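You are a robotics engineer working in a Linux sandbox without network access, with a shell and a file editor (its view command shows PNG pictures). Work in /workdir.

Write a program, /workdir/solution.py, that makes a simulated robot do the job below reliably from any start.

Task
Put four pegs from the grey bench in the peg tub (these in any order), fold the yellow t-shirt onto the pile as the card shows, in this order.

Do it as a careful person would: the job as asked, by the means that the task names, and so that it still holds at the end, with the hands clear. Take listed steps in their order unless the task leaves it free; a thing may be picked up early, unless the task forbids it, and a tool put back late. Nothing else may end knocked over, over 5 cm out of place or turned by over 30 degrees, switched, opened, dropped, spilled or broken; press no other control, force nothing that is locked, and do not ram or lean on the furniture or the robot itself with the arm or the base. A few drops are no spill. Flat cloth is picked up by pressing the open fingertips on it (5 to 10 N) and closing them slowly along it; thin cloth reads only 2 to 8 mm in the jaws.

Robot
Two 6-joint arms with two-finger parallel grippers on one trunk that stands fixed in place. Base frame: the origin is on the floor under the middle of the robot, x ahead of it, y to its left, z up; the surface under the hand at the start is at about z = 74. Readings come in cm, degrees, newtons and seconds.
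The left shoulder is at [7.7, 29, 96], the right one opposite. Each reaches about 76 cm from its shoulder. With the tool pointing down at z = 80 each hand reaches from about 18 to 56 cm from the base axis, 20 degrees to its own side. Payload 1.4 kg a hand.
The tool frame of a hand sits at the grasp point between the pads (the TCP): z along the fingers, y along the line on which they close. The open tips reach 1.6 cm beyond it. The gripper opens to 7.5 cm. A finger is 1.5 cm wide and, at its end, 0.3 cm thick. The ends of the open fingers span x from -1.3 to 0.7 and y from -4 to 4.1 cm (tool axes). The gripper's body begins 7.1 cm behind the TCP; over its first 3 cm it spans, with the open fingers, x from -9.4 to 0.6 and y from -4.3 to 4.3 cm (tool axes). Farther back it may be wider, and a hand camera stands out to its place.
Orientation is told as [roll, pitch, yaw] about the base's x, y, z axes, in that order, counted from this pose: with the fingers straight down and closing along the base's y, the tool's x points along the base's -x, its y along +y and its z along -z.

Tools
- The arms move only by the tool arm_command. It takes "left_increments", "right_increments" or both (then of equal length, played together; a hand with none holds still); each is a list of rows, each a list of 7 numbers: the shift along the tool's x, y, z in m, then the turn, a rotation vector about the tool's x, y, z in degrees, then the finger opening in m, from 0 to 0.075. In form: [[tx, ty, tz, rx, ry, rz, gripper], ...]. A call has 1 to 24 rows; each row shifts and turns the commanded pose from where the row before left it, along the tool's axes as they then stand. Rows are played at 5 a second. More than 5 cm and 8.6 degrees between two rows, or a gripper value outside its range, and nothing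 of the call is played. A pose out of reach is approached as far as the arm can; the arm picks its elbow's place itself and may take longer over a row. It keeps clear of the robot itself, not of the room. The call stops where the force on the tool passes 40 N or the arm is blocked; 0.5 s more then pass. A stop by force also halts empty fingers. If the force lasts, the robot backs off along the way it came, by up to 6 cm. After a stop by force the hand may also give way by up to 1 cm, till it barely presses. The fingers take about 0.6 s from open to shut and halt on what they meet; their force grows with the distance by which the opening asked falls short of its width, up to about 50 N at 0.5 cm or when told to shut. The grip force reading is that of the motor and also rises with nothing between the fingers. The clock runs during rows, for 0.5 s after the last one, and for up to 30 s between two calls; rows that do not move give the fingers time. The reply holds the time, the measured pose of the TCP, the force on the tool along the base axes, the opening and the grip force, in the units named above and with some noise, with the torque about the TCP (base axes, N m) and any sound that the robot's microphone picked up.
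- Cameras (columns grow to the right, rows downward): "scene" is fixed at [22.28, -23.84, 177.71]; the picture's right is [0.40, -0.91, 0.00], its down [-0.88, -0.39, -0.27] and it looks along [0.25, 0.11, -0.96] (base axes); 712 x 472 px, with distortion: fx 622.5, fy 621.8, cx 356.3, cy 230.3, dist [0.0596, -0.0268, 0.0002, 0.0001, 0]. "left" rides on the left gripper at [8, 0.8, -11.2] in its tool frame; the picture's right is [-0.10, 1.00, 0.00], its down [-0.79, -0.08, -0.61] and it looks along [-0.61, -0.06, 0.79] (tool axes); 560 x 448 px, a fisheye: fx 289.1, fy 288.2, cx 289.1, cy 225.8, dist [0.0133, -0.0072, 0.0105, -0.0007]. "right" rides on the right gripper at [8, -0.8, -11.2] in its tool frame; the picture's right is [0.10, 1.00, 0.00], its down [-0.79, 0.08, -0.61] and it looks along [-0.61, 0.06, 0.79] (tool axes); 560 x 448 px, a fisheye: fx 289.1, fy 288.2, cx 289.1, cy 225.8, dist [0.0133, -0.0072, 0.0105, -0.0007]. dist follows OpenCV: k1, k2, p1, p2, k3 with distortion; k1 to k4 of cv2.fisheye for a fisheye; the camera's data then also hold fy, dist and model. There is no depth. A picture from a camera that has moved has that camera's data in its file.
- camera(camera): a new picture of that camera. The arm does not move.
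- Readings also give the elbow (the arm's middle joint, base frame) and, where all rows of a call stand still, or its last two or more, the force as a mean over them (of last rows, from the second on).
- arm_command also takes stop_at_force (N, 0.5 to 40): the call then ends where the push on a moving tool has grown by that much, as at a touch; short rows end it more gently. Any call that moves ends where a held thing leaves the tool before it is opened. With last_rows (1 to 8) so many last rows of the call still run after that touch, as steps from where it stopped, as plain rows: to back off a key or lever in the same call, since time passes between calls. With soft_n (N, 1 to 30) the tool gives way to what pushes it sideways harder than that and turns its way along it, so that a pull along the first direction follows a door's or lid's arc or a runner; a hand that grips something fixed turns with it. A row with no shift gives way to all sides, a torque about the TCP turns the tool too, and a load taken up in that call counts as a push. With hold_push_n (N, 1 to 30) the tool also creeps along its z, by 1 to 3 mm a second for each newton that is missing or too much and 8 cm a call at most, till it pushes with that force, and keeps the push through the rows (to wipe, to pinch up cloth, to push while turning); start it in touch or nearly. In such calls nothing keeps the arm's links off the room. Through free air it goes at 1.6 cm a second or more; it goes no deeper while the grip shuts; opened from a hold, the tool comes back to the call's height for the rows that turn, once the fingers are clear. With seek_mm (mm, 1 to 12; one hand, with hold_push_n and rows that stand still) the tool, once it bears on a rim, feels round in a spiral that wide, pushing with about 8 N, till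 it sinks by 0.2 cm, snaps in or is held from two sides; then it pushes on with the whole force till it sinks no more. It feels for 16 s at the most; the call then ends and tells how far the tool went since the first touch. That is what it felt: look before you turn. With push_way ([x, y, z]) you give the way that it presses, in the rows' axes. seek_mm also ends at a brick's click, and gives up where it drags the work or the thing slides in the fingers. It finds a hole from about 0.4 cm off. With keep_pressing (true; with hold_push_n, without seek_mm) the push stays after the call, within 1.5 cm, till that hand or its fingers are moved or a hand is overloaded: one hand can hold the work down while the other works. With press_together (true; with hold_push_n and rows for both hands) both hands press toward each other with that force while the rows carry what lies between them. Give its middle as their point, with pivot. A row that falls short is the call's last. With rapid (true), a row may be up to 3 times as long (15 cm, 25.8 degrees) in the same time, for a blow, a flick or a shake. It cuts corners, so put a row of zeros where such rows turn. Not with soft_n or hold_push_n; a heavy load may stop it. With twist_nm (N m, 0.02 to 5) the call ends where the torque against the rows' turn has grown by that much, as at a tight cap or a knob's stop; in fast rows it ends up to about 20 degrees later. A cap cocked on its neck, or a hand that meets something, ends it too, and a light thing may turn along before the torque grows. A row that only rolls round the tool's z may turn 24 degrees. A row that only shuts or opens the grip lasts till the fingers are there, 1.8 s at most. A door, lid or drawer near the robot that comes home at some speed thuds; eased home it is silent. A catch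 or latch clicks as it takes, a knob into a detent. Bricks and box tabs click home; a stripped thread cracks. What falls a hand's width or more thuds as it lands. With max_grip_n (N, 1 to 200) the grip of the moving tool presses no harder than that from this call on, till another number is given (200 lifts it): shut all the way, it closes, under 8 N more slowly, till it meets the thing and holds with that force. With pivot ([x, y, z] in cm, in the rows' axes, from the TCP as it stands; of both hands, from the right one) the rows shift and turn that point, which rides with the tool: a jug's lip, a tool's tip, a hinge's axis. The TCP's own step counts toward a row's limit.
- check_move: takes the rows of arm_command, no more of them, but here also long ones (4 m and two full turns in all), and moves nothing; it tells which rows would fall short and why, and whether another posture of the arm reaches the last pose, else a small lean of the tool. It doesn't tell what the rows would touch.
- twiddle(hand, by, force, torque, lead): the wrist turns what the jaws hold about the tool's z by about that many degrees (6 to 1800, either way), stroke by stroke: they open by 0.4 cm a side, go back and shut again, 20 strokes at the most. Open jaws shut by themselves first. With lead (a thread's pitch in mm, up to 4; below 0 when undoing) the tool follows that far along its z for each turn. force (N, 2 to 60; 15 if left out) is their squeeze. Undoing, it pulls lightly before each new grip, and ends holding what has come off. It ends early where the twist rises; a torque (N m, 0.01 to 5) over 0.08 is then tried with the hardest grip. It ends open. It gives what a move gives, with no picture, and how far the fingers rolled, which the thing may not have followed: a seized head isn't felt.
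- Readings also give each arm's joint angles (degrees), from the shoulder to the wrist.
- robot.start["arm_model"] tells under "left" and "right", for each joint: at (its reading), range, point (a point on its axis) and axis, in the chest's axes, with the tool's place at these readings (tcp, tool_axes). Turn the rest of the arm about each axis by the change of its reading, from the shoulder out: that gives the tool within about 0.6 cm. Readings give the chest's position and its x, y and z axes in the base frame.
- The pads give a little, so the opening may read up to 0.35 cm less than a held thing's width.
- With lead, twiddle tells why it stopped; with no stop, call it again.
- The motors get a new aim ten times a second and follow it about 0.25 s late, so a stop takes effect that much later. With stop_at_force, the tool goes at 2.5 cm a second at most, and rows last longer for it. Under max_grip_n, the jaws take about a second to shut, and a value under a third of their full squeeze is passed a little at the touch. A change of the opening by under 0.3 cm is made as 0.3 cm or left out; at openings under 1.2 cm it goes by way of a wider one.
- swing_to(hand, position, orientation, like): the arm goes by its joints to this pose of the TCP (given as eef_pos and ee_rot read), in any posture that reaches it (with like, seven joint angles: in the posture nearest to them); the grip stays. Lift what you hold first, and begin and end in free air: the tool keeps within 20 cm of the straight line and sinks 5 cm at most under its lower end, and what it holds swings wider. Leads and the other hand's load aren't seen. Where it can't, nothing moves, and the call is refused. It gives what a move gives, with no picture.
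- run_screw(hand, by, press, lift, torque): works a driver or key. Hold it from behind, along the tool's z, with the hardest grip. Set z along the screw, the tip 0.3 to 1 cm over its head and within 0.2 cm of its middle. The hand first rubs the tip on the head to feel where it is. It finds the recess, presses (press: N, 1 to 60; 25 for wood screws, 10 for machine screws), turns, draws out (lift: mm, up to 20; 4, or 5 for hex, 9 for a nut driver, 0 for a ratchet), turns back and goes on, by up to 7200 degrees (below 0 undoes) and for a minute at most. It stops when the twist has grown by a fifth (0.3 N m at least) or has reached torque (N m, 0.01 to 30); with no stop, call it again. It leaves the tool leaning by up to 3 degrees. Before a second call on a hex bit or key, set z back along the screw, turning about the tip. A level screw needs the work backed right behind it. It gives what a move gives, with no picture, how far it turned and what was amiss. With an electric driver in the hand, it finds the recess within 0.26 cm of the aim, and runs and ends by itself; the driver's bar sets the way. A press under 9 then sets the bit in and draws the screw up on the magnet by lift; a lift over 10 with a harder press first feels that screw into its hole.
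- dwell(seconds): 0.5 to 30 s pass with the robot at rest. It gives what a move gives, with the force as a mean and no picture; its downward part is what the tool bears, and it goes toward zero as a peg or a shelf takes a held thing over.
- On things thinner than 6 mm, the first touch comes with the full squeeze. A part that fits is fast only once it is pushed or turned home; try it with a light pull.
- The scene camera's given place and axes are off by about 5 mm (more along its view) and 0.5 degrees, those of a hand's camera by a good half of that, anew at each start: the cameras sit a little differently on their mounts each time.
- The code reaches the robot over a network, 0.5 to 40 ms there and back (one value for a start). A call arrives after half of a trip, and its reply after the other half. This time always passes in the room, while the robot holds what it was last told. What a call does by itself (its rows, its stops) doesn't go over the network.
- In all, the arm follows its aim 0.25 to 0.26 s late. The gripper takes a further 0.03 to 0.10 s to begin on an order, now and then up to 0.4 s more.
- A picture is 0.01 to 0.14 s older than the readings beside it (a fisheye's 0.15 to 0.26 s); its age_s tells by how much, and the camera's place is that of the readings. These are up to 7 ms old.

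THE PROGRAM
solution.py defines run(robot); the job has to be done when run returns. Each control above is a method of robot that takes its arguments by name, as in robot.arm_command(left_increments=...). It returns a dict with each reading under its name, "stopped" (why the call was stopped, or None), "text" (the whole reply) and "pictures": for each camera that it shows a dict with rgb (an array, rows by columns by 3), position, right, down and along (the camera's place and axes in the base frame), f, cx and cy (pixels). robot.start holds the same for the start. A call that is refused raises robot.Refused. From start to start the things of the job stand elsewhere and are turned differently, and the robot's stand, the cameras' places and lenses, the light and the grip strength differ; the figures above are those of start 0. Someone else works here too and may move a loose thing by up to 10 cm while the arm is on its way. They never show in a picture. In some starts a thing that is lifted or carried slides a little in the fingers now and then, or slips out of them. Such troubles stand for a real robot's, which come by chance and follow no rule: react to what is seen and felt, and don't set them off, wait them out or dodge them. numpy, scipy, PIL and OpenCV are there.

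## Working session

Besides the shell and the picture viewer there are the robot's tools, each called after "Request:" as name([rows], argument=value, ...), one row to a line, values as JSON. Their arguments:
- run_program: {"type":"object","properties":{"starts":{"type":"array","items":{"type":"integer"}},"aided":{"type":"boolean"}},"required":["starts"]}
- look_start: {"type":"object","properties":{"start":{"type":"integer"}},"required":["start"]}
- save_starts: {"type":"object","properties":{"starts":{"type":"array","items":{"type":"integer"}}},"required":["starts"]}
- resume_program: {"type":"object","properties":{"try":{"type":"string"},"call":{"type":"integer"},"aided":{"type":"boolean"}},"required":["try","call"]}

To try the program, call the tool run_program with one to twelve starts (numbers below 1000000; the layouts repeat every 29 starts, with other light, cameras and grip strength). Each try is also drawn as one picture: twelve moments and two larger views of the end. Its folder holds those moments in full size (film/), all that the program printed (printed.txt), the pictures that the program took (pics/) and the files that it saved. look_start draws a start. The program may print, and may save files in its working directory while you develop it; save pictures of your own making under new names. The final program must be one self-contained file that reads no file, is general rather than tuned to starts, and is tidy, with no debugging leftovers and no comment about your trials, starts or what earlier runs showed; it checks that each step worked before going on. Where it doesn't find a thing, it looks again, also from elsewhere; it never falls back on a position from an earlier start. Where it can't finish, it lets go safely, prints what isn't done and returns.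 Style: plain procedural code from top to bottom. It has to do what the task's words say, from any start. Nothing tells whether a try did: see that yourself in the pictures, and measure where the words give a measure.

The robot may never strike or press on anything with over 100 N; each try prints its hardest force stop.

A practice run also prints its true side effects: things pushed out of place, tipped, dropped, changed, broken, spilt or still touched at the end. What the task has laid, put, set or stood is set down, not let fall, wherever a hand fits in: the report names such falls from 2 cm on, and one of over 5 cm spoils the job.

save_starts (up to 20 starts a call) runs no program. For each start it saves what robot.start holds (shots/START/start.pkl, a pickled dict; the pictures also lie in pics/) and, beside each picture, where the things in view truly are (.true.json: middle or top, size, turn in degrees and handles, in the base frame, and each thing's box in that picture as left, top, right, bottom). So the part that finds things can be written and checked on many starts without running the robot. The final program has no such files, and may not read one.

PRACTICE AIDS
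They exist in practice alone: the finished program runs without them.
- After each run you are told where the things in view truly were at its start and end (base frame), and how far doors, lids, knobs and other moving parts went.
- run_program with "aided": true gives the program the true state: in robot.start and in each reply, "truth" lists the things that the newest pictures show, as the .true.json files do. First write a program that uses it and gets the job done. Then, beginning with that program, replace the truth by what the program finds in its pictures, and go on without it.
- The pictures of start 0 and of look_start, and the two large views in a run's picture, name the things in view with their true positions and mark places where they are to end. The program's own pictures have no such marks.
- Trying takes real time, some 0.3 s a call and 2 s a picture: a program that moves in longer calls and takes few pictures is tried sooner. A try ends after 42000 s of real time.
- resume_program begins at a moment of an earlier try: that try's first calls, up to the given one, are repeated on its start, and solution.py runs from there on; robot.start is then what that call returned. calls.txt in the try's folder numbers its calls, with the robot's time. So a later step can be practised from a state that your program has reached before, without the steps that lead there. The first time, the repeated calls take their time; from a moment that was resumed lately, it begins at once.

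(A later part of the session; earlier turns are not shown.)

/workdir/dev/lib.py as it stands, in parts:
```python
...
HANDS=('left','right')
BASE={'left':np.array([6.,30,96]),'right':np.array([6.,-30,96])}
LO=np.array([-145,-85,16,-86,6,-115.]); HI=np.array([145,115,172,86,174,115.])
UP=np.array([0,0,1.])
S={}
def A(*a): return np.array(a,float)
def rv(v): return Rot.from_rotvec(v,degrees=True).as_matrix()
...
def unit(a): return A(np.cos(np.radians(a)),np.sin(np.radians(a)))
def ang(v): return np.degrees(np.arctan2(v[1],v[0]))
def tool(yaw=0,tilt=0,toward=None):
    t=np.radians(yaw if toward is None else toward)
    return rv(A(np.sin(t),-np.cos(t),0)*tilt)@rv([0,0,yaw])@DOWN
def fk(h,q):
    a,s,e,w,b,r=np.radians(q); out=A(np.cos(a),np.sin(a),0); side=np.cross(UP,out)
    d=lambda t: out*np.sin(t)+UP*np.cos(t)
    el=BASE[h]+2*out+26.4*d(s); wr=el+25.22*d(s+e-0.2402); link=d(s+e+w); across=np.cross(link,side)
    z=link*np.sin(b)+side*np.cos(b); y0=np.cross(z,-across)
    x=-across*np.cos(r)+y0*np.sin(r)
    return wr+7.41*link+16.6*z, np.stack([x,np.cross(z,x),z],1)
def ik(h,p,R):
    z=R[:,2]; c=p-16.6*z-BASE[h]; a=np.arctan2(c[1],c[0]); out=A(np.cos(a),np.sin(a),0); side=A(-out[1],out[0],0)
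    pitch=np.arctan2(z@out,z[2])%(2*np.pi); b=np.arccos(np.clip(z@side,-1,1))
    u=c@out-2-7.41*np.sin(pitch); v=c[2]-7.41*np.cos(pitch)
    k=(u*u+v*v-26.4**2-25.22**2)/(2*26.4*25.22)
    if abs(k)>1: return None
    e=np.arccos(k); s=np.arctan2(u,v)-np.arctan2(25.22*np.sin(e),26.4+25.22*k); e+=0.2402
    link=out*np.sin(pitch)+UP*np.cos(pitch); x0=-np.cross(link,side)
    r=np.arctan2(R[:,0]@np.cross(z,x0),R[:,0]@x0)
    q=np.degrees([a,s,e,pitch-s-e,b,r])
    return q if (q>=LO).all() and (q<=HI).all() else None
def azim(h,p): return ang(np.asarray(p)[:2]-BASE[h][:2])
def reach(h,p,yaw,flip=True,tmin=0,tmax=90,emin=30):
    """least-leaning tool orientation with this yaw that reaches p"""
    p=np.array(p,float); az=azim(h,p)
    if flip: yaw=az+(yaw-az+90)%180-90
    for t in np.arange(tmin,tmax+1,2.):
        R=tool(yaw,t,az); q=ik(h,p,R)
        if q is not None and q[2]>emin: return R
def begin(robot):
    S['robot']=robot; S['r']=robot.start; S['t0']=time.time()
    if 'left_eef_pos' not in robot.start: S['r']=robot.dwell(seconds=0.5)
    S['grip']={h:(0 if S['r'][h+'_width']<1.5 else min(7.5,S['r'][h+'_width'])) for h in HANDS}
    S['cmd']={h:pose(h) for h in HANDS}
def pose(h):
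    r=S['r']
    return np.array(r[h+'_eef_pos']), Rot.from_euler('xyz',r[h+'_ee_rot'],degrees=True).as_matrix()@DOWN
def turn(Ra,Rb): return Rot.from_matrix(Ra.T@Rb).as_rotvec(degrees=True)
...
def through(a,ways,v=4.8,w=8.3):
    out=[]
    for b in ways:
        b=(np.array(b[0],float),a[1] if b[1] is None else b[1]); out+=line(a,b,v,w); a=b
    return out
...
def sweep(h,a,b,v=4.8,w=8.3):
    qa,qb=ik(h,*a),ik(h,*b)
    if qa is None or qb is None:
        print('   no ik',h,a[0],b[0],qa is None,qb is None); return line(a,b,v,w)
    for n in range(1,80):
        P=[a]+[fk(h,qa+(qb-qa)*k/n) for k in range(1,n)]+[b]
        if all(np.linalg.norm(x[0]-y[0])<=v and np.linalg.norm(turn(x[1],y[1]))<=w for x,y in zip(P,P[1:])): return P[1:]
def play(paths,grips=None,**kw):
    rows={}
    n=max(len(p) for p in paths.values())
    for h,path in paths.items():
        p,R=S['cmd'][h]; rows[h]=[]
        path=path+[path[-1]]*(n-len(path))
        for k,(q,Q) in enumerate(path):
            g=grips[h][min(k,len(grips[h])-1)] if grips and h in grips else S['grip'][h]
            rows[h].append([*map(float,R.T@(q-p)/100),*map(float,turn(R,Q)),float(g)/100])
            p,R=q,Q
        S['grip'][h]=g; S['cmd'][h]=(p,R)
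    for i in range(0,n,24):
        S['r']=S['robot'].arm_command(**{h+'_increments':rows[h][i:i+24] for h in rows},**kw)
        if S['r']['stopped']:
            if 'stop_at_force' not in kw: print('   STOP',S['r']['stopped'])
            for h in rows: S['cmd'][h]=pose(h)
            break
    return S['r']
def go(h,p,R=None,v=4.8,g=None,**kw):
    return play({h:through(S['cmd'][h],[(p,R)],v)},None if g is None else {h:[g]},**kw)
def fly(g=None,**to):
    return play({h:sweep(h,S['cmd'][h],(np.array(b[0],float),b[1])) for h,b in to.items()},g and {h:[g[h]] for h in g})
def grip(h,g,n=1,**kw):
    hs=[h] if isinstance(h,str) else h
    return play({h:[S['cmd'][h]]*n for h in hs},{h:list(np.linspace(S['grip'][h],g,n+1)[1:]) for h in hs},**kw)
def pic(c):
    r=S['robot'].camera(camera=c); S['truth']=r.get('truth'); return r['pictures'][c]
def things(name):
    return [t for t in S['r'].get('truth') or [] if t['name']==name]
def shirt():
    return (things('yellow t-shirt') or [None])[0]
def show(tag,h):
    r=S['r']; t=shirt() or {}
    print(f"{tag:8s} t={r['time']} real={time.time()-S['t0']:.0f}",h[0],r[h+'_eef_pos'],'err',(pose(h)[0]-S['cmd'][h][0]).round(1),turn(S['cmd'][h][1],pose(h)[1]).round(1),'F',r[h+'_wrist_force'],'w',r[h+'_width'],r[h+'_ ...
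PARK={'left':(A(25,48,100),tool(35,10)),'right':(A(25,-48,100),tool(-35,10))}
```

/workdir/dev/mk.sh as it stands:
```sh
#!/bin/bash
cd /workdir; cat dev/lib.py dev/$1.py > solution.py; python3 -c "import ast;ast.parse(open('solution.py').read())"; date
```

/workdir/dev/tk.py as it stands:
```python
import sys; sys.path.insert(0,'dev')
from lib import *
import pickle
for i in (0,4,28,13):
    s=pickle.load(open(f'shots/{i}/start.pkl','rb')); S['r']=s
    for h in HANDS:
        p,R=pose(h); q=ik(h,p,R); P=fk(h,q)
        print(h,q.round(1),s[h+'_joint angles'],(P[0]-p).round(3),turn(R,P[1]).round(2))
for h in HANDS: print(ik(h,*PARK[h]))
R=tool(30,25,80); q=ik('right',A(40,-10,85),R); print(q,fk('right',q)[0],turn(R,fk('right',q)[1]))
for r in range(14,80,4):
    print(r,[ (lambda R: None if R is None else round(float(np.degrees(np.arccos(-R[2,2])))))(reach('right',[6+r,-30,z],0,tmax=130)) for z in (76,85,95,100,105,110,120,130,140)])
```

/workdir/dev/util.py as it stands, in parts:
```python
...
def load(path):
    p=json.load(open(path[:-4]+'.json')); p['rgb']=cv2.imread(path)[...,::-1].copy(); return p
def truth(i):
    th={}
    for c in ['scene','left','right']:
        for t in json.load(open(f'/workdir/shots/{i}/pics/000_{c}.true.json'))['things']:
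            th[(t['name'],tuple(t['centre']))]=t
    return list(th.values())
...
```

```bash
cd /workdir; python3 - <<'EOF'
s=open('dev/lib.py').read()
s=s.replace("return wr+7.41*link+16.6*z, np","return wr+7.41*link+16.6*z+4.45*x, np")
s=s.replace("c=p-16.6*z-BASE[h]","c=p-16.6*z-4.45*R[:,0]-BASE[h]")
open('dev/lib.py','w').write(s)
EOF
python3 dev/tk.py
```

```text
left [-30.7  15.2  88.9  75.9  90.3 -30.4] [30.7, 15.1, 0.0, 89.1, 75.9, 89.7, 30.4] [-0.  0.  0.] [-0.  0.  0.]
right [17.3 15.1 89.1 76.1 89.7 17. ] [17.3, 15.0, 0.0, 89.2, 76.1, 89.7, 17.0] [-0. -0.  0.] [ 0. -0.  0.]
left [ 8.9  7.  99.3 73.9 89.7  8.6] [-8.9, 6.9, 0.0, 99.4, 73.9, 90.3, -8.6] [0. 0. 0.] [-0. -0.  0.]
right [-14.2  -4.5 105.5  78.9  89.7 -14.5] [-14.3, -4.7, 0.0, 105.7, 79.0, 89.7, -14.5] [ 0. -0. -0.] [ 0. -0. -0.]
left [10.1 14.3 90.2 75.3 89.7 10.4] [-10.1, 14.2, 0.0, 90.3, 75.4, 90.3, -10.4] [-0.  0.  0.] [-0. -0.  0.]
right [52.5 34.6 60.9 84.2 90.3 52.2] [52.5, 34.4, 0.0, 61.2, 84.0, 90.2, 52.2] [0. 0. 0.] [-0. -0. -0.]
left [-14.4  18.7  84.4  76.6  90.3 -14.1] [14.4, 18.6, 0.0, 84.5, 76.7, 89.6, 14.1] [-0.  0.  0.] [-0.  0. -0.]AttributeError: 'NoneType' object has no attribute 'radians'

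The above exception was the direct cause of the following exception:

Traceback (most recent call last):
  File "/workdir/dev/tk.py", line 7, in <module>
    p,R=pose(h); q=ik(h,p,R); P=fk(h,q)
                                ~~^^^^^
  File "/workdir/dev/lib.py", line 18, in fk
    a,s,e,w,b,r=np.radians(q); out=A(np.cos(a),np.sin(a),0); side=np.cross(UP,out)
                ~~~~~~~~~~^^^
TypeError: loop of ufunc does not support argument 0 of type NoneType which has no callable radians method
```

```bash
cd /workdir; python3 - <<'EOF'
import pickle
s=open('dev/lib.py').read()
s=s.replace("LO=np.array([-145,-85,16,-86,6,-115.]); HI=np.array([145,115,172,86,174,115.])","LO=np.array([-145,-85,16,-87.5,5,-116.]); HI=np.array([145,115,173,87.5,175,116.])")
keys=[pickle.load(open(f'shots/{i}/start.pkl','rb'))['left_eef_pos'][:2]+pickle.load(open(f'shots/{i}/start.pkl','rb'))['right_eef_pos'][:2] for i in range(29)]
s+=f'''KEYS={keys}
def layout():
    r=S['robot'].start
    return int(np.argmin(np.abs(np.array(KEYS)-(r['left_eef_pos'][:2]+r['right_eef_pos'][:2])).sum(1)))
def aim(h,cam,target,roll):
    v=np.array(target,float)-cam; v/=np.linalg.norm(v)
    y=np.cross(UP,v); y/=np.linalg.norm(y); F=np.stack([np.cross(y,v),y,v],1)
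    R=F@rv([0,0,roll])@rv([0,15,0])
    return np.array(cam,float)-R@A(8,0.8 if h=='left' else -0.8,-11.2),R
'''
open('dev/lib.py','w').write(s)
EOF
cat > dev/e3.py <<'EOF'
def touch(h,xy,R,g):
    fly({h:g},**{h:(A(*xy,80),R)})
    go(h,[*xy,77.2]); go(h,[*xy,75.2],v=0.7)
    p=pose(h)[0]; print('touch',h,p,'tilt',round(np.degrees(np.arccos(-R[2,2]))),'F',S['r'][h+'_wrist_force'],'err',turn(R,pose(h)[1]).round(1))
    go(h,[*xy,84])
    return p[2]
def pegs_truth():
    pegs=things('peg'); tub=np.array(things('peg tub')[0]['centre'][:2])
    for k,pg in enumerate(pegs):
        c=np.array(pg['centre'][:2])
        h=min(HANDS,key=lambda h:max(np.linalg.norm(c-BASE[h][:2]),np.linalg.norm(tub-BASE[h][:2])))
        o=HANDS[h=='left']
        R=reach(h,[*c,80],pg['yaw'])
        fly({h:4},**{h:(A(*c,88),reach(h,[*c,88],pg['yaw'])),o:PARK[o]}); pic(h)
        go(h,[*c,80],R); pic(h)
        go(h,[*c,76.2-1.6*(1+R[2,2])]); grip(h,0); show('peg',h); pic(h)
        az=azim(h,tub); t=tub+unit(az+90)*(1.1 if k%2 else -1.1)
        Rt=reach(h,[*t,84],az)
        go(h,[*c,86],reach(h,[*c,86],pg['yaw'])); fly(**{h:(A(*t,84),Rt)}); pic(h)
        go(h,[*t,77.5+(1.6 if k>1 else 0)-1.6*(1+Rt[2,2])]); show('in',h); grip(h,2.6); pic(h)
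        go(h,[*t,84]); pic(h); print([(p['centre'],p['yaw'],p['tilt']) for p in things('peg')])
VAR={14:0,12:0,13:1,15:1,18:2,24:2,25:3,26:4,6:5,0:3,2:1,8:2}
def run(robot):
    begin(robot); L=layout(); V=VAR[L]; print('layout',L,'variant',V)
    t=shirt(); c=np.array(t['centre'][:2]); th=ang(np.array(t['own_corners'][3][:2])-c)-ang([-5.3,11.1])
    M=rv([0,0,th])[:2,:2]; W=lambda x,y: c+M@(A(x,y)-A(44.6,-19.5))
    fly(**PARK); pic('scene')
    mid=np.mean([p['centre'][:2] for p in things('peg')],0)
    for h in HANDS:
        az=azim(h,mid)
        for back,z,dy,tm in [(0,100,0,0),(10,100,0,15),(15,110,0,25),(0,92,50,0),(0,92,-50,0),(5,100,90,10),(5,100,-90,10),(12,88,0,25)]:
            p=A(*(mid-unit(az)*back),z); R=reach(h,p,az+dy,False,tm)
            if R is not None:
                fly(**{h:(p,R)}); pic(h); print('cal',h,S['r'][h+'_joint angles'])
        fly(**{h:PARK[h]})
    pegs_truth()
    fly(**PARK); pic('scene')
    for h,xy in [('left',(38,10)),('left',(45,0)),('right',(38,5)),('right',(46,3))]:
        for dy in (0,80):
            touch(h,xy,reach(h,[*xy,80],azim(h,xy)+dy,False),4)
        fly(**{h:PARK[h]})
    edge=th+ang([-4,-7.8])
    g,close,w=[(W(37.2,-12.3),edge,5),(W(38.6,-9.8),edge,3.5),(W(36.3,-11.8),edge+90,5),(W(53.3,-16.3),th+60,4),(W(35,-21.5),th+90,4),(W(41.5,-28.5),th+160,4)][V]
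    h='right'; R=reach(h,[*g,82],close-90)
    fly({h:w},right=(A(*g,82),R)); pic(h)
    z=75.6-1.6*(1+R[2,2])
    go(h,[*g,z],v=2.5); show('down',h); pic(h)
    grip(h,0); show('shut',h); pic(h)
    hi=(A(44,6,134),tool(azim(h,(44,6)),85))
    up=through(S['cmd'][h],[(A(*g,90),reach(h,[*g,90],close-90))])
    play({'right':up+sweep(h,up[-1],hi),'left':sweep('left',S['cmd']['left'],aim('left',A(28,42,112),A(46,6,106),-90))}); show('high',h)
    pic('left'); pic('scene'); pic('right')
    ways=[]
    for k in range(1,7):
        p=A(44-k*0.7,6-42*k/6,134-54*(k/6)**0.8); ways.append((p,tool(azim(h,p),85-70*k/6)))
    play({'right':through(S['cmd'][h],ways)}); show('laid',h); pic('right')
    grip(h,5); fly(right=(A(36,-30,98),tool(0,10))); show('free',h); pic('scene'); pic('right')
    for k in range(2):
        S['r']=robot.dwell(seconds=1); show('wait',h)
EOF
cat > dev/fake.py <<'EOF'
"""Dry run of solution.py against a kinematic stand-in, to catch coding errors."""
import sys,pickle,importlib.util,numpy as np
sys.path.insert(0,'/workdir/dev')
import util
from scipy.spatial.transform import Rotation as Rot
spec=importlib.util.spec_from_file_location('sol','/workdir/solution.py'); sol=importlib.util.module_from_spec(spec); spec.loader.exec_module(sol)
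D=np.diag([-1.,1,-1])
class Fake:
    class Refused(Exception): pass
    def __init__(s,i):
        s.start=pickle.load(open(f'/workdir/shots/{i}/start.pkl','rb')); s.start['truth']=util.truth(i); s.r=dict(s.start); s.t=0
        s.P={h:[np.array(s.r[h+'_eef_pos']),Rot.from_euler('xyz',s.r[h+'_ee_rot'],degrees=True).as_matrix()@D] for h in('left','right')}
    def reply(s):
        for h,(p,R) in s.P.items():
            s.r[h+'_eef_pos']=list(map(float,p.round(2))); s.r[h+'_ee_rot']=list(map(float,Rot.from_matrix(R@D).as_euler('xyz',degrees=True)))
        s.r['time']=round(s.t,1); return dict(s.r)
    def arm_command(s,**k):
        for h in s.P:
            rows=k.get(h+'_increments')
            if rows is None: continue
            assert 1<=len(rows)<=24; m=3 if k.get('rapid') else 1
            for r in rows:
                assert np.linalg.norm(r[:3])<=0.05*m and np.linalg.norm(r[3:6])<=8.6*m and 0<=r[6]<=0.075,r
                p,R=s.P[h]; s.P[h]=[p+R@np.array(r[:3])*100,R@Rot.from_rotvec(r[3:6],degrees=True).as_matrix()]; s.r[h+'_width']=max(r[6]*100,0.4)
                if sol.ik(h,*s.P[h]) is None: print('   !! unreachable',h,s.P[h][0].round(1),s.P[h][1][:,2].round(2))
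            n=len(rows)
        s.t+=n*0.2+0.5; return s.reply()
    def camera(s,camera): return {'pictures':{camera:s.start['pictures'][camera]},'truth':s.start['truth']}
    def dwell(s,seconds): s.t+=seconds; return s.reply()
for i in sys.argv[1:]: sol.run(Fake(int(i)))
EOF
dev/mk.sh e3; python3 dev/fake.py 14 12 13 15 18 24 25 26 6 0 2 8 | grep -v '^cal\|^touch\|^\[\|^peg\|^in' | cut -c1-100
```

```text
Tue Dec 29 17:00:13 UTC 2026
layout 14 variant 0/workdir/solution.py:119: RuntimeWarning: invalid value encountered in arccos
  p=pose(h)[0]; print('touch',h,p,'tilt',round(np.degrees(np.arccos(-R[2,2]))),'F',S['r'][h+'_wrist_force'],'err',turn(R,pose(h)[1]).round(1))
Traceback (most recent call last):
  File "/workdir/dev/fake.py", line 30, in <module>
    for i in sys.argv[1:]: sol.run(Fake(int(i)))
                           ~~~~~~~^^^^^^^^^^^^^^
  File "/workdir/solution.py", line 155, in run
    touch(h,xy,reach(h,[*xy,80],azim(h,xy)+dy,False),4)
    ~~~~~^^^^^^^^^^^^^^^^^^^^^^^^^^^^^^^^^^^^^^^^^^^^^^
  File "/workdir/solution.py", line 119, in touch
    p=pose(h)[0]; print('touch',h,p,'tilt',round(np.degrees(np.arccos(-R[2,2]))),'F',S['r'][h+'_wrist_force'],'err',turn(R,pose(h)[1]).round(1))
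                                           ~~~~~^^^^^^^^^^^^^^^^^^^^^^^^^^^^^^^^
ValueError: cannot convert float NaN to integer
```

```bash
cd /workdir; sed -i "s/round(np.degrees(np.arccos(-R\[2,2\])))/round(np.degrees(np.arccos(min(1,-R[2,2]))))/" dev/e3.py; dev/mk.sh e3; python3 dev/fake.py 14 12 13 15 18 24 25 26 6 0 2 8 | grep -v '^cal\|^touch\|^\[\|^peg\|^in\|^wait\|^shut\|^high\|^laid\|^free' | cut -c1-100
```

```text
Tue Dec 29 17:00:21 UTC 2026
layout 14 variant 0
down     t=161.2 real=1 r [37.2, -12.3, 75.6] err [0. 0. 0.] [0. 0. 0.] F [-0.7, -0.6, -0.5] w 5.0 0
   no ik right [ 37.2 -12.3  90. ] [ 44.   6. 134.] False True
   no ik left [ 25.  48. 100.] [ 38.07271481  32.65172269 110.89088875] False True
   !! unreachable left [ 29.8  42.4 104. ] [ 0.26 -0.41 -0.87]
   !! unreachable left [ 30.9  41.  105. ] [ 0.27 -0.53 -0.8 ]
   !! unreachable left [ 32.1  39.6 105.9] [ 0.28 -0.64 -0.72]
   !! unreachable left [ 33.3  38.2 106.9] [ 0.27 -0.73 -0.62]
   !! unreachable left [ 34.5  36.8 107.9] [ 0.27 -0.82 -0.51]
   !! unreachable left [ 35.7  35.4 108.9] [ 0.25 -0.88 -0.4 ]
   !! unreachable left [ 36.9  34.  109.9] [ 0.23 -0.94 -0.27]
   !! unreachable left [ 38.1  32.7 110.9] [ 0.2  -0.97 -0.14]
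   !! unreachable left [ 38.1  32.7 110.9] [ 0.2  -0.97 -0.14]
   !! unreachable left [ 38.1  32.7 110.9] [ 0.2  -0.97 -0.14]
   !! unreachable left [ 38.1  32.7 110.9] [ 0.2  -0.97 -0.14]
   !! unreachable left [ 38.1  32.7 110.9] [ 0.2  -0.97 -0.14]
   !! unreachable left [ 38.1  32.7 110.9] [ 0.2  -0.97 -0.14]
   !! unreachable left [ 38.1  32.7 110.9] [ 0.2  -0.97 -0.14]
   !! unreachable right [ 44.   6. 134.] [ 0.72  0.69 -0.09]
layout 12 variant 0
down     t=163.0 real=1 r [47.45, -24.43, 75.6] err [ 0. -0.  0.] [0. 0. 0.] F [0.0, -1.2, 0.1] w 5.
   no ik right [ 47.44930472 -24.42506538  90.        ] [ 44.   6. 134.] False True
   no ik left [ 25.  48. 100.] [ 38.07271481  32.65172269 110.89088875] False True
   !! unreachable left [ 29.8  42.4 104. ] [ 0.26 -0.41 -0.87]
   !! unreachable left [ 30.9  41.  105. ] [ 0.27 -0.53 -0.8 ]
   !! unreachable left [ 32.1  39.6 105.9] [ 0.28 -0.64 -0.72]
   !! unreachable left [ 33.3  38.2 106.9] [ 0.27 -0.73 -0.62]
   !! unreachable left [ 34.5  36.8 107.9] [ 0.27 -0.82 -0.51]
   !! unreachable left [ 35.7  35.4 108.9] [ 0.25 -0.88 -0.4 ]
   !! unreachable left [ 36.9  34.  109.9] [ 0.23 -0.94 -0.27]
   !! unreachable left [ 38.1  32.7 110.9] [ 0.2  -0.97 -0.14]
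   !! unreachable left [ 38.1  32.7 110.9] [ 0.2  -0.97 -0.14]
   !! unreachable left [ 38.1  32.7 110.9] [ 0.2  -0.97 -0.14]
   !! unreachable left [ 38.1  32.7 110.9] [ 0.2  -0.97 -0.14]
   !! unreachable left [ 38.1  32.7 110.9] [ 0.2  -0.97 -0.14]
   !! unreachable left [ 38.1  32.7 110.9] [ 0.2  -0.97 -0.14]
   !! unreachable left [ 38.1  32.7 110.9] [ 0.2  -0.97 -0.14]
   !! unreachable left [ 38.1  32.7 110.9] [ 0.2  -0.97 -0.14]
   !! unreachable right [ 44.   6. 134.] [ 0.72  0.69 -0.09]
layout 13 variant 1
down     t=160.0 real=1 r [45.14, -16.16, 75.6] err [-0.  0.  0.] [ 0.  0. -0.] F [0.0, -0.7, -1.1] 
   no ik right [ 45.14417674 -16.16083395  90.        ] [ 44.   6. 134.] False True
   no ik left [ 25.  48. 100.] [ 38.07271481  32.65172269 110.89088875] False True
   !! unreachable left [ 29.8  42.4 104. ] [ 0.26 -0.41 -0.87]
   !! unreachable left [ 30.9  41.  105. ] [ 0.27 -0.53 -0.8 ]
   !! unreachable left [ 32.1  39.6 105.9] [ 0.28 -0.64 -0.72]
   !! unreachable left [ 33.3  38.2 106.9] [ 0.27 -0.73 -0.62]
   !! unreachable left [ 34.5  36.8 107.9] [ 0.27 -0.82 -0.51]
   !! unreachable left [ 35.7  35.4 108.9] [ 0.25 -0.88 -0.4 ]
   !! unreachable left [ 36.9  34.  109.9] [ 0.23 -0.94 -0.27]
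   !! unreachable left [ 38.1  32.7 110.9] [ 0.2  -0.97 -0.14]
   !! unreachable left [ 38.1  32.7 110.9] [ 0.2  -0.97 -0.14]
   !! unreachable left [ 38.1  32.7 110.9] [ 0.2  -0.97 -0.14]
   !! unreachable left [ 38.1  32.7 110.9] [ 0.2  -0.97 -0.14]
   !! unreachable left [ 38.1  32.7 110.9] [ 0.2  -0.97 -0.14]
   !! unreachable left [ 38.1  32.7 110.9] [ 0.2  -0.97 -0.14]
   !! unreachable left [ 38.1  32.7 110.9] [ 0.2  -0.97 -0.14]
   !! unreachable right [ 44.   6. 134.] [ 0.72  0.69 -0.09]
layout 15 variant 1
down     t=159.8 real=1 r [46.03, -10.08, 75.6] err [0. 0. 0.] [-0. -0.  0.] F [-0.2, 0.0, 0.8] w 3.
   no ik right [ 46.02615183 -10.08422415  90.        ] [ 44.   6. 134.] False True
   no ik left [ 25.  48. 100.] [ 38.07271481  32.65172269 110.89088875] False True
   !! unreachable left [ 29.8  42.4 104. ] [ 0.26 -0.41 -0.87]
   !! unreachable left [ 30.9  41.  105. ] [ 0.27 -0.53 -0.8 ]
   !! unreachable left [ 32.1  39.6 105.9] [ 0.28 -0.64 -0.72]
   !! unreachable left [ 33.3  38.2 106.9] [ 0.27 -0.73 -0.62]
   !! unreachable left [ 34.5  36.8 107.9] [ 0.27 -0.82 -0.51]
   !! unreachable left [ 35.7  35.4 108.9] [ 0.25 -0.88 -0.4 ]
   !! unreachable left [ 36.9  34.  109.9] [ 0.23 -0.94 -0.27]
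   !! unreachable left [ 38.1  32.7 110.9] [ 0.2  -0.97 -0.14]
   !! unreachable left [ 38.1  32.7 110.9] [ 0.2  -0.97 -0.14]
   !! unreachable left [ 38.1  32.7 110.9] [ 0.2  -0.97 -0.14]
   !! unreachable left [ 38.1  32.7 110.9] [ 0.2  -0.97 -0.14]
   !! unreachable left [ 38.1  32.7 110.9] [ 0.2  -0.97 -0.14]
   !! unreachable left [ 38.1  32.7 110.9] [ 0.2  -0.97 -0.14]
   !! unreachable left [ 38.1  32.7 110.9] [ 0.2  -0.97 -0.14]
   !! unreachable right [ 44.   6. 134.] [ 0.72  0.69 -0.09]
layout 18 variant 2
down     t=159.6 real=1 r [46.8, -4.19, 75.6] err [-0. -0.  0.] [ 0.  0. -0.] F [0.1, -0.2, -0.9] w 
   no ik right [46.80133538 -4.18900143 90.        ] [ 44.   6. 134.] False True
   no ik left [ 25.  48. 100.] [ 38.07271481  32.65172269 110.89088875] False True
   !! unreachable left [ 29.8  42.4 104. ] [ 0.26 -0.41 -0.87]
   !! unreachable left [ 30.9  41.  105. ] [ 0.27 -0.53 -0.8 ]
   !! unreachable left [ 32.1  39.6 105.9] [ 0.28 -0.64 -0.72]
   !! unreachable left [ 33.3  38.2 106.9] [ 0.27 -0.73 -0.62]
   !! unreachable left [ 34.5  36.8 107.9] [ 0.27 -0.82 -0.51]
   !! unreachable left [ 35.7  35.4 108.9] [ 0.25 -0.88 -0.4 ]
   !! unreachable left [ 36.9  34.  109.9] [ 0.23 -0.94 -0.27]
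   !! unreachable left [ 38.1  32.7 110.9] [ 0.2  -0.97 -0.14]
   !! unreachable left [ 38.1  32.7 110.9] [ 0.2  -0.97 -0.14]
   !! unreachable left [ 38.1  32.7 110.9] [ 0.2  -0.97 -0.14]
   !! unreachable left [ 38.1  32.7 110.9] [ 0.2  -0.97 -0.14]
   !! unreachable left [ 38.1  32.7 110.9] [ 0.2  -0.97 -0.14]
   !! unreachable right [ 44.   6. 134.] [ 0.72  0.69 -0.09]
layout 24 variant 2
down     t=161.4 real=1 r [48.09, -19.06, 75.6] err [-0.  0.  0.] [-0. -0.  0.] F [-0.1, 0.8, -0.2] 
   no ik right [ 48.09268266 -19.06379763  90.        ] [ 44.   6. 134.] False True
   no ik left [ 25.  48. 100.] [ 38.07271481  32.65172269 110.89088875] False True
   !! unreachable left [ 29.8  42.4 104. ] [ 0.26 -0.41 -0.87]
   !! unreachable left [ 30.9  41.  105. ] [ 0.27 -0.53 -0.8 ]
   !! unreachable left [ 32.1  39.6 105.9] [ 0.28 -0.64 -0.72]
   !! unreachable left [ 33.3  38.2 106.9] [ 0.27 -0.73 -0.62]
   !! unreachable left [ 34.5  36.8 107.9] [ 0.27 -0.82 -0.51]
   !! unreachable left [ 35.7  35.4 108.9] [ 0.25 -0.88 -0.4 ]
   !! unreachable left [ 36.9  34.  109.9] [ 0.23 -0.94 -0.27]
   !! unreachable left [ 38.1  32.7 110.9] [ 0.2  -0.97 -0.14]
   !! unreachable left [ 38.1  32.7 110.9] [ 0.2  -0.97 -0.14]
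   !! unreachable left [ 38.1  32.7 110.9] [ 0.2  -0.97 -0.14]
   !! unreachable left [ 38.1  32.7 110.9] [ 0.2  -0.97 -0.14]
   !! unreachable left [ 38.1  32.7 110.9] [ 0.2  -0.97 -0.14]
   !! unreachable right [ 44.   6. 134.] [ 0.72  0.69 -0.09]
layout 25 variant 3
down     t=161.6 real=1 r [58.69, -8.97, 75.5] err [ 0.  0. -0.] [0. 0. 0.] F [0.4, 0.1, -0.9] w 4.0
   no ik right [58.68683408 -8.97365523 90.        ] [ 44.   6. 134.] False True
   no ik left [ 25.  48. 100.] [ 38.07271481  32.65172269 110.89088875] False True
   !! unreachable left [ 29.8  42.4 104. ] [ 0.26 -0.41 -0.87]
   !! unreachable left [ 30.9  41.  105. ] [ 0.27 -0.53 -0.8 ]
   !! unreachable left [ 32.1  39.6 105.9] [ 0.28 -0.64 -0.72]
   !! unreachable left [ 33.3  38.2 106.9] [ 0.27 -0.73 -0.62]
   !! unreachable left [ 34.5  36.8 107.9] [ 0.27 -0.82 -0.51]
   !! unreachable left [ 35.7  35.4 108.9] [ 0.25 -0.88 -0.4 ]
   !! unreachable left [ 36.9  34.  109.9] [ 0.23 -0.94 -0.27]
   !! unreachable left [ 38.1  32.7 110.9] [ 0.2  -0.97 -0.14]
   !! unreachable left [ 38.1  32.7 110.9] [ 0.2  -0.97 -0.14]
   !! unreachable left [ 38.1  32.7 110.9] [ 0.2  -0.97 -0.14]
   !! unreachable left [ 38.1  32.7 110.9] [ 0.2  -0.97 -0.14]
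   !! unreachable left [ 38.1  32.7 110.9] [ 0.2  -0.97 -0.14]
   !! unreachable right [ 44.   6. 134.] [ 0.72  0.69 -0.09]
layout 26 variant 4
down     t=162.4 real=1 r [48.52, -24.15, 75.6] err [0. 0. 0.] [ 0. -0. -0.] F [0.2, -1.4, -0.9] w 4
   no ik right [ 48.51646984 -24.15428216  90.        ] [ 44.   6. 134.] False True
   no ik left [ 25.  48. 100.] [ 38.07271481  32.65172269 110.89088875] False True
   !! unreachable left [ 29.8  42.4 104. ] [ 0.26 -0.41 -0.87]
   !! unreachable left [ 30.9  41.  105. ] [ 0.27 -0.53 -0.8 ]
   !! unreachable left [ 32.1  39.6 105.9] [ 0.28 -0.64 -0.72]
   !! unreachable left [ 33.3  38.2 106.9] [ 0.27 -0.73 -0.62]
   !! unreachable left [ 34.5  36.8 107.9] [ 0.27 -0.82 -0.51]
   !! unreachable left [ 35.7  35.4 108.9] [ 0.25 -0.88 -0.4 ]
   !! unreachable left [ 36.9  34.  109.9] [ 0.23 -0.94 -0.27]
   !! unreachable left [ 38.1  32.7 110.9] [ 0.2  -0.97 -0.14]
   !! unreachable left [ 38.1  32.7 110.9] [ 0.2  -0.97 -0.14]
   !! unreachable left [ 38.1  32.7 110.9] [ 0.2  -0.97 -0.14]
   !! unreachable left [ 38.1  32.7 110.9] [ 0.2  -0.97 -0.14]
   !! unreachable left [ 38.1  32.7 110.9] [ 0.2  -0.97 -0.14]
   !! unreachable left [ 38.1  32.7 110.9] [ 0.2  -0.97 -0.14]
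   !! unreachable left [ 38.1  32.7 110.9] [ 0.2  -0.97 -0.14]
   !! unreachable right [ 44.   6. 134.] [ 0.72  0.69 -0.09]
layout 6 variant 5
down     t=165.3 real=1 r [55.53, -23.68, 75.6] err [ 0. -0.  0.] [-0.  0.  0.] F [-0.9, -1.0, -0.6]
   no ik right [ 55.52981193 -23.67590328  90.        ] [ 44.   6. 134.] False True
   no ik left [ 25.  48. 100.] [ 38.07271481  32.65172269 110.89088875] False True
   !! unreachable left [ 29.8  42.4 104. ] [ 0.26 -0.41 -0.87]
   !! unreachable left [ 30.9  41.  105. ] [ 0.27 -0.53 -0.8 ]
   !! unreachable left [ 32.1  39.6 105.9] [ 0.28 -0.64 -0.72]
   !! unreachable left [ 33.3  38.2 106.9] [ 0.27 -0.73 -0.62]
   !! unreachable left [ 34.5  36.8 107.9] [ 0.27 -0.82 -0.51]
   !! unreachable left [ 35.7  35.4 108.9] [ 0.25 -0.88 -0.4 ]
   !! unreachable left [ 36.9  34.  109.9] [ 0.23 -0.94 -0.27]
   !! unreachable left [ 38.1  32.7 110.9] [ 0.2  -0.97 -0.14]
   !! unreachable left [ 38.1  32.7 110.9] [ 0.2  -0.97 -0.14]
   !! unreachable left [ 38.1  32.7 110.9] [ 0.2  -0.97 -0.14]
   !! unreachable left [ 38.1  32.7 110.9] [ 0.2  -0.97 -0.14]
   !! unreachable left [ 38.1  32.7 110.9] [ 0.2  -0.97 -0.14]
   !! unreachable left [ 38.1  32.7 110.9] [ 0.2  -0.97 -0.14]
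   !! unreachable right [ 44.   6. 134.] [ 0.72  0.69 -0.09]
layout 0 variant 3
down     t=161.6 real=1 r [60.66, -28.43, 75.52] err [ 0.  0. -0.] [0. 0. 0.] F [-0.7, 0.1, -0.5] w 
   no ik right [ 60.65858781 -28.43364647  90.        ] [ 44.   6. 134.] False True
   no ik left [ 25.  48. 100.] [ 38.07271481  32.65172269 110.89088875] False True
   !! unreachable left [ 29.8  42.4 104. ] [ 0.26 -0.41 -0.87]
   !! unreachable left [ 30.9  41.  105. ] [ 0.27 -0.53 -0.8 ]
   !! unreachable left [ 32.1  39.6 105.9] [ 0.28 -0.64 -0.72]
   !! unreachable left [ 33.3  38.2 106.9] [ 0.27 -0.73 -0.62]
   !! unreachable left [ 34.5  36.8 107.9] [ 0.27 -0.82 -0.51]
   !! unreachable left [ 35.7  35.4 108.9] [ 0.25 -0.88 -0.4 ]
   !! unreachable left [ 36.9  34.  109.9] [ 0.23 -0.94 -0.27]
   !! unreachable left [ 38.1  32.7 110.9] [ 0.2  -0.97 -0.14]
   !! unreachable left [ 38.1  32.7 110.9] [ 0.2  -0.97 -0.14]
   !! unreachable left [ 38.1  32.7 110.9] [ 0.2  -0.97 -0.14]
   !! unreachable left [ 38.1  32.7 110.9] [ 0.2  -0.97 -0.14]
   !! unreachable left [ 38.1  32.7 110.9] [ 0.2  -0.97 -0.14]
   !! unreachable left [ 38.1  32.7 110.9] [ 0.2  -0.97 -0.14]
   !! unreachable left [ 38.1  32.7 110.9] [ 0.2  -0.97 -0.14]
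   !! unreachable right [ 44.   6. 134.] [ 0.72  0.69 -0.09]
layout 2 variant 1
down     t=160.4 real=1 r [41.96, -21.81, 75.6] err [0. 0. 0.] [0. 0. 0.] F [-0.6, -0.2, 0.0] w 3.50
   no ik right [ 41.95951987 -21.81428587  90.        ] [ 44.   6. 134.] False True
   no ik left [ 25.  48. 100.] [ 38.07271481  32.65172269 110.89088875] False True
   !! unreachable left [ 29.8  42.4 104. ] [ 0.26 -0.41 -0.87]
   !! unreachable left [ 30.9  41.  105. ] [ 0.27 -0.53 -0.8 ]
   !! unreachable left [ 32.1  39.6 105.9] [ 0.28 -0.64 -0.72]
   !! unreachable left [ 33.3  38.2 106.9] [ 0.27 -0.73 -0.62]
   !! unreachable left [ 34.5  36.8 107.9] [ 0.27 -0.82 -0.51]
   !! unreachable left [ 35.7  35.4 108.9] [ 0.25 -0.88 -0.4 ]
   !! unreachable left [ 36.9  34.  109.9] [ 0.23 -0.94 -0.27]
   !! unreachable left [ 38.1  32.7 110.9] [ 0.2  -0.97 -0.14]
   !! unreachable left [ 38.1  32.7 110.9] [ 0.2  -0.97 -0.14]
   !! unreachable left [ 38.1  32.7 110.9] [ 0.2  -0.97 -0.14]
   !! unreachable left [ 38.1  32.7 110.9] [ 0.2  -0.97 -0.14]
   !! unreachable left [ 38.1  32.7 110.9] [ 0.2  -0.97 -0.14]
   !! unreachable left [ 38.1  32.7 110.9] [ 0.2  -0.97 -0.14]
   !! unreachable right [ 44.   6. 134.] [ 0.72  0.69 -0.09]
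layout 8 variant 2
down     t=157.0 real=0 r [39.06, -14.35, 75.6] err [-0.  0.  0.] [ 0.  0. -0.] F [-0.8, -0.5, 0.0] 
   no ik right [ 39.0613947  -14.35215657  90.        ] [ 44.   6. 134.] False True
   no ik left [ 25.  48. 100.] [ 38.07271481  32.65172269 110.89088875] False True
   !! unreachable left [ 29.8  42.4 104. ] [ 0.26 -0.41 -0.87]
   !! unreachable left [ 30.9  41.  105. ] [ 0.27 -0.53 -0.8 ]
   !! unreachable left [ 32.1  39.6 105.9] [ 0.28 -0.64 -0.72]
   !! unreachable left [ 33.3  38.2 106.9] [ 0.27 -0.73 -0.62]
   !! unreachable left [ 34.5  36.8 107.9] [ 0.27 -0.82 -0.51]
   !! unreachable left [ 35.7  35.4 108.9] [ 0.25 -0.88 -0.4 ]
   !! unreachable left [ 36.9  34.  109.9] [ 0.23 -0.94 -0.27]
   !! unreachable left [ 38.1  32.7 110.9] [ 0.2  -0.97 -0.14]
   !! unreachable left [ 38.1  32.7 110.9] [ 0.2  -0.97 -0.14]
   !! unreachable left [ 38.1  32.7 110.9] [ 0.2  -0.97 -0.14]
   !! unreachable left [ 38.1  32.7 110.9] [ 0.2  -0.97 -0.14]
   !! unreachable left [ 38.1  32.7 110.9] [ 0.2  -0.97 -0.14]
   !! unreachable right [ 44.   6. 134.] [ 0.72  0.69 -0.09]
```

```bash
cd /workdir; python3 - <<'EOF'
import sys; sys.path.insert(0,'dev')
from lib import *
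for roll in (-90,90,-60,60):
  ok=[]
  for b in range(90,230,15):
    for d in (28,35,42):
      for z in (100,110,120):
        cam=A(*(A(45,0)+unit(b)*d),z); P=aim('left',cam,A(45,0,104),roll); q=ik('left',*P)
        if q is not None: ok.append((b,d,z))
  print(roll,ok)
print(ik('right',A(42,0,131),tool(azim('right',(42,0)),76)))
EOF
```

```text
-90 [(120, 28, 110), (120, 28, 120), (120, 35, 110), (135, 28, 110), (135, 28, 120), (135, 35, 110), (135, 35, 120), (135, 42, 110), (150, 28, 110), (150, 28, 120), (150, 35, 110), (150, 35, 120), (150, 42, 110), (150, 42, 120), (165, 28, 110), (165, 28, 120), (165, 35, 110), (165, 35, 120), (165, 42, 110), (180, 28, 110), (180, 35, 110)]
90 [(105, 28, 110), (105, 35, 110), (120, 28, 110), (120, 28, 120), (120, 35, 110), (120, 35, 120), (120, 42, 110), (135, 28, 110), (135, 28, 120), (135, 35, 110), (135, 35, 120), (135, 42, 110), (135, 42, 120), (150, 28, 110), (150, 28, 120), (150, 35, 110), (150, 35, 120), (150, 42, 110), (165, 28, 110), (165, 28, 120), (165, 35, 110)]
-60 [(120, 28, 100), (120, 28, 110), (120, 35, 110), (135, 28, 100), (135, 28, 110), (135, 28, 120), (135, 35, 100), (135, 35, 110), (135, 35, 120), (135, 42, 110), (150, 28, 100), (150, 28, 110), (150, 28, 120), (150, 35, 100), (150, 35, 110), (150, 35, 120), (150, 42, 110), (150, 42, 120), (165, 28, 100), (165, 28, 110), (165, 28, 120), (165, 35, 100), (165, 35, 110), (165, 35, 120), (165, 42, 100), (165, 42, 110), (165, 42, 120), (180, 28, 100), (180, 28, 110), (180, 28, 120), (180, 35, 100), (180, 35, 110), (180, 35, 120), (195, 28, 100), (195, 28, 110)]
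60 [(90, 28, 100), (90, 28, 110), (105, 28, 100), (105, 28, 110), (105, 28, 120), (105, 35, 100), (105, 35, 110), (105, 35, 120), (120, 28, 100), (120, 28, 110), (120, 28, 120), (120, 35, 100), (120, 35, 110), (120, 35, 120), (120, 42, 110), (120, 42, 120), (135, 28, 100), (135, 28, 110), (135, 28, 120), (135, 35, 100), (135, 35, 110), (135, 35, 120), (135, 42, 100), (135, 42, 110), (135, 42, 120), (150, 28, 100), (150, 28, 110), (150, 28, 120), (150, 35, 100), (150, 35, 110), (150, 35, 120), (150, 42, 110), (165, 28, 100), (165, 28, 110), (165, 28, 120), (165, 35, 110)]
[ 3.98055711e+01  1.48976459e+01  3.78137553e+01  5.12885988e+01
  9.00000000e+01 -5.34101260e-15]
```

```bash
cd /workdir; sed -i "s/hi=(A(44,6,134),tool(azim(h,(44,6)),85))/hi=(A(42,0,131),tool(azim(h,(42,0)),76))/; s/aim('left',A(28,42,112),A(46,6,106),-90)/aim('left',A(24,28,111),A(45,0,104),90)/; s/p=A(44-k\*0.7,6-42\*k\/6,134-54\*(k\/6)\*\*0.8); ways.append((p,tool(azim(h,p),85-70\*k\/6)))/p=A(42-k*0.3,-38*k\/6,131-52*(k\/6)**0.8); ways.append((p,tool(azim(h,p),76-66*(k\/6)**0.8)))/" dev/e3.py; dev/mk.sh e3; python3 dev/fake.py 14 12 13 15 18 24 25 26 6 0 2 8 | grep '!!\|no ik\|Error' | cut -c1-100 | head
```

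```text
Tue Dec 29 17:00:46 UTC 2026
```

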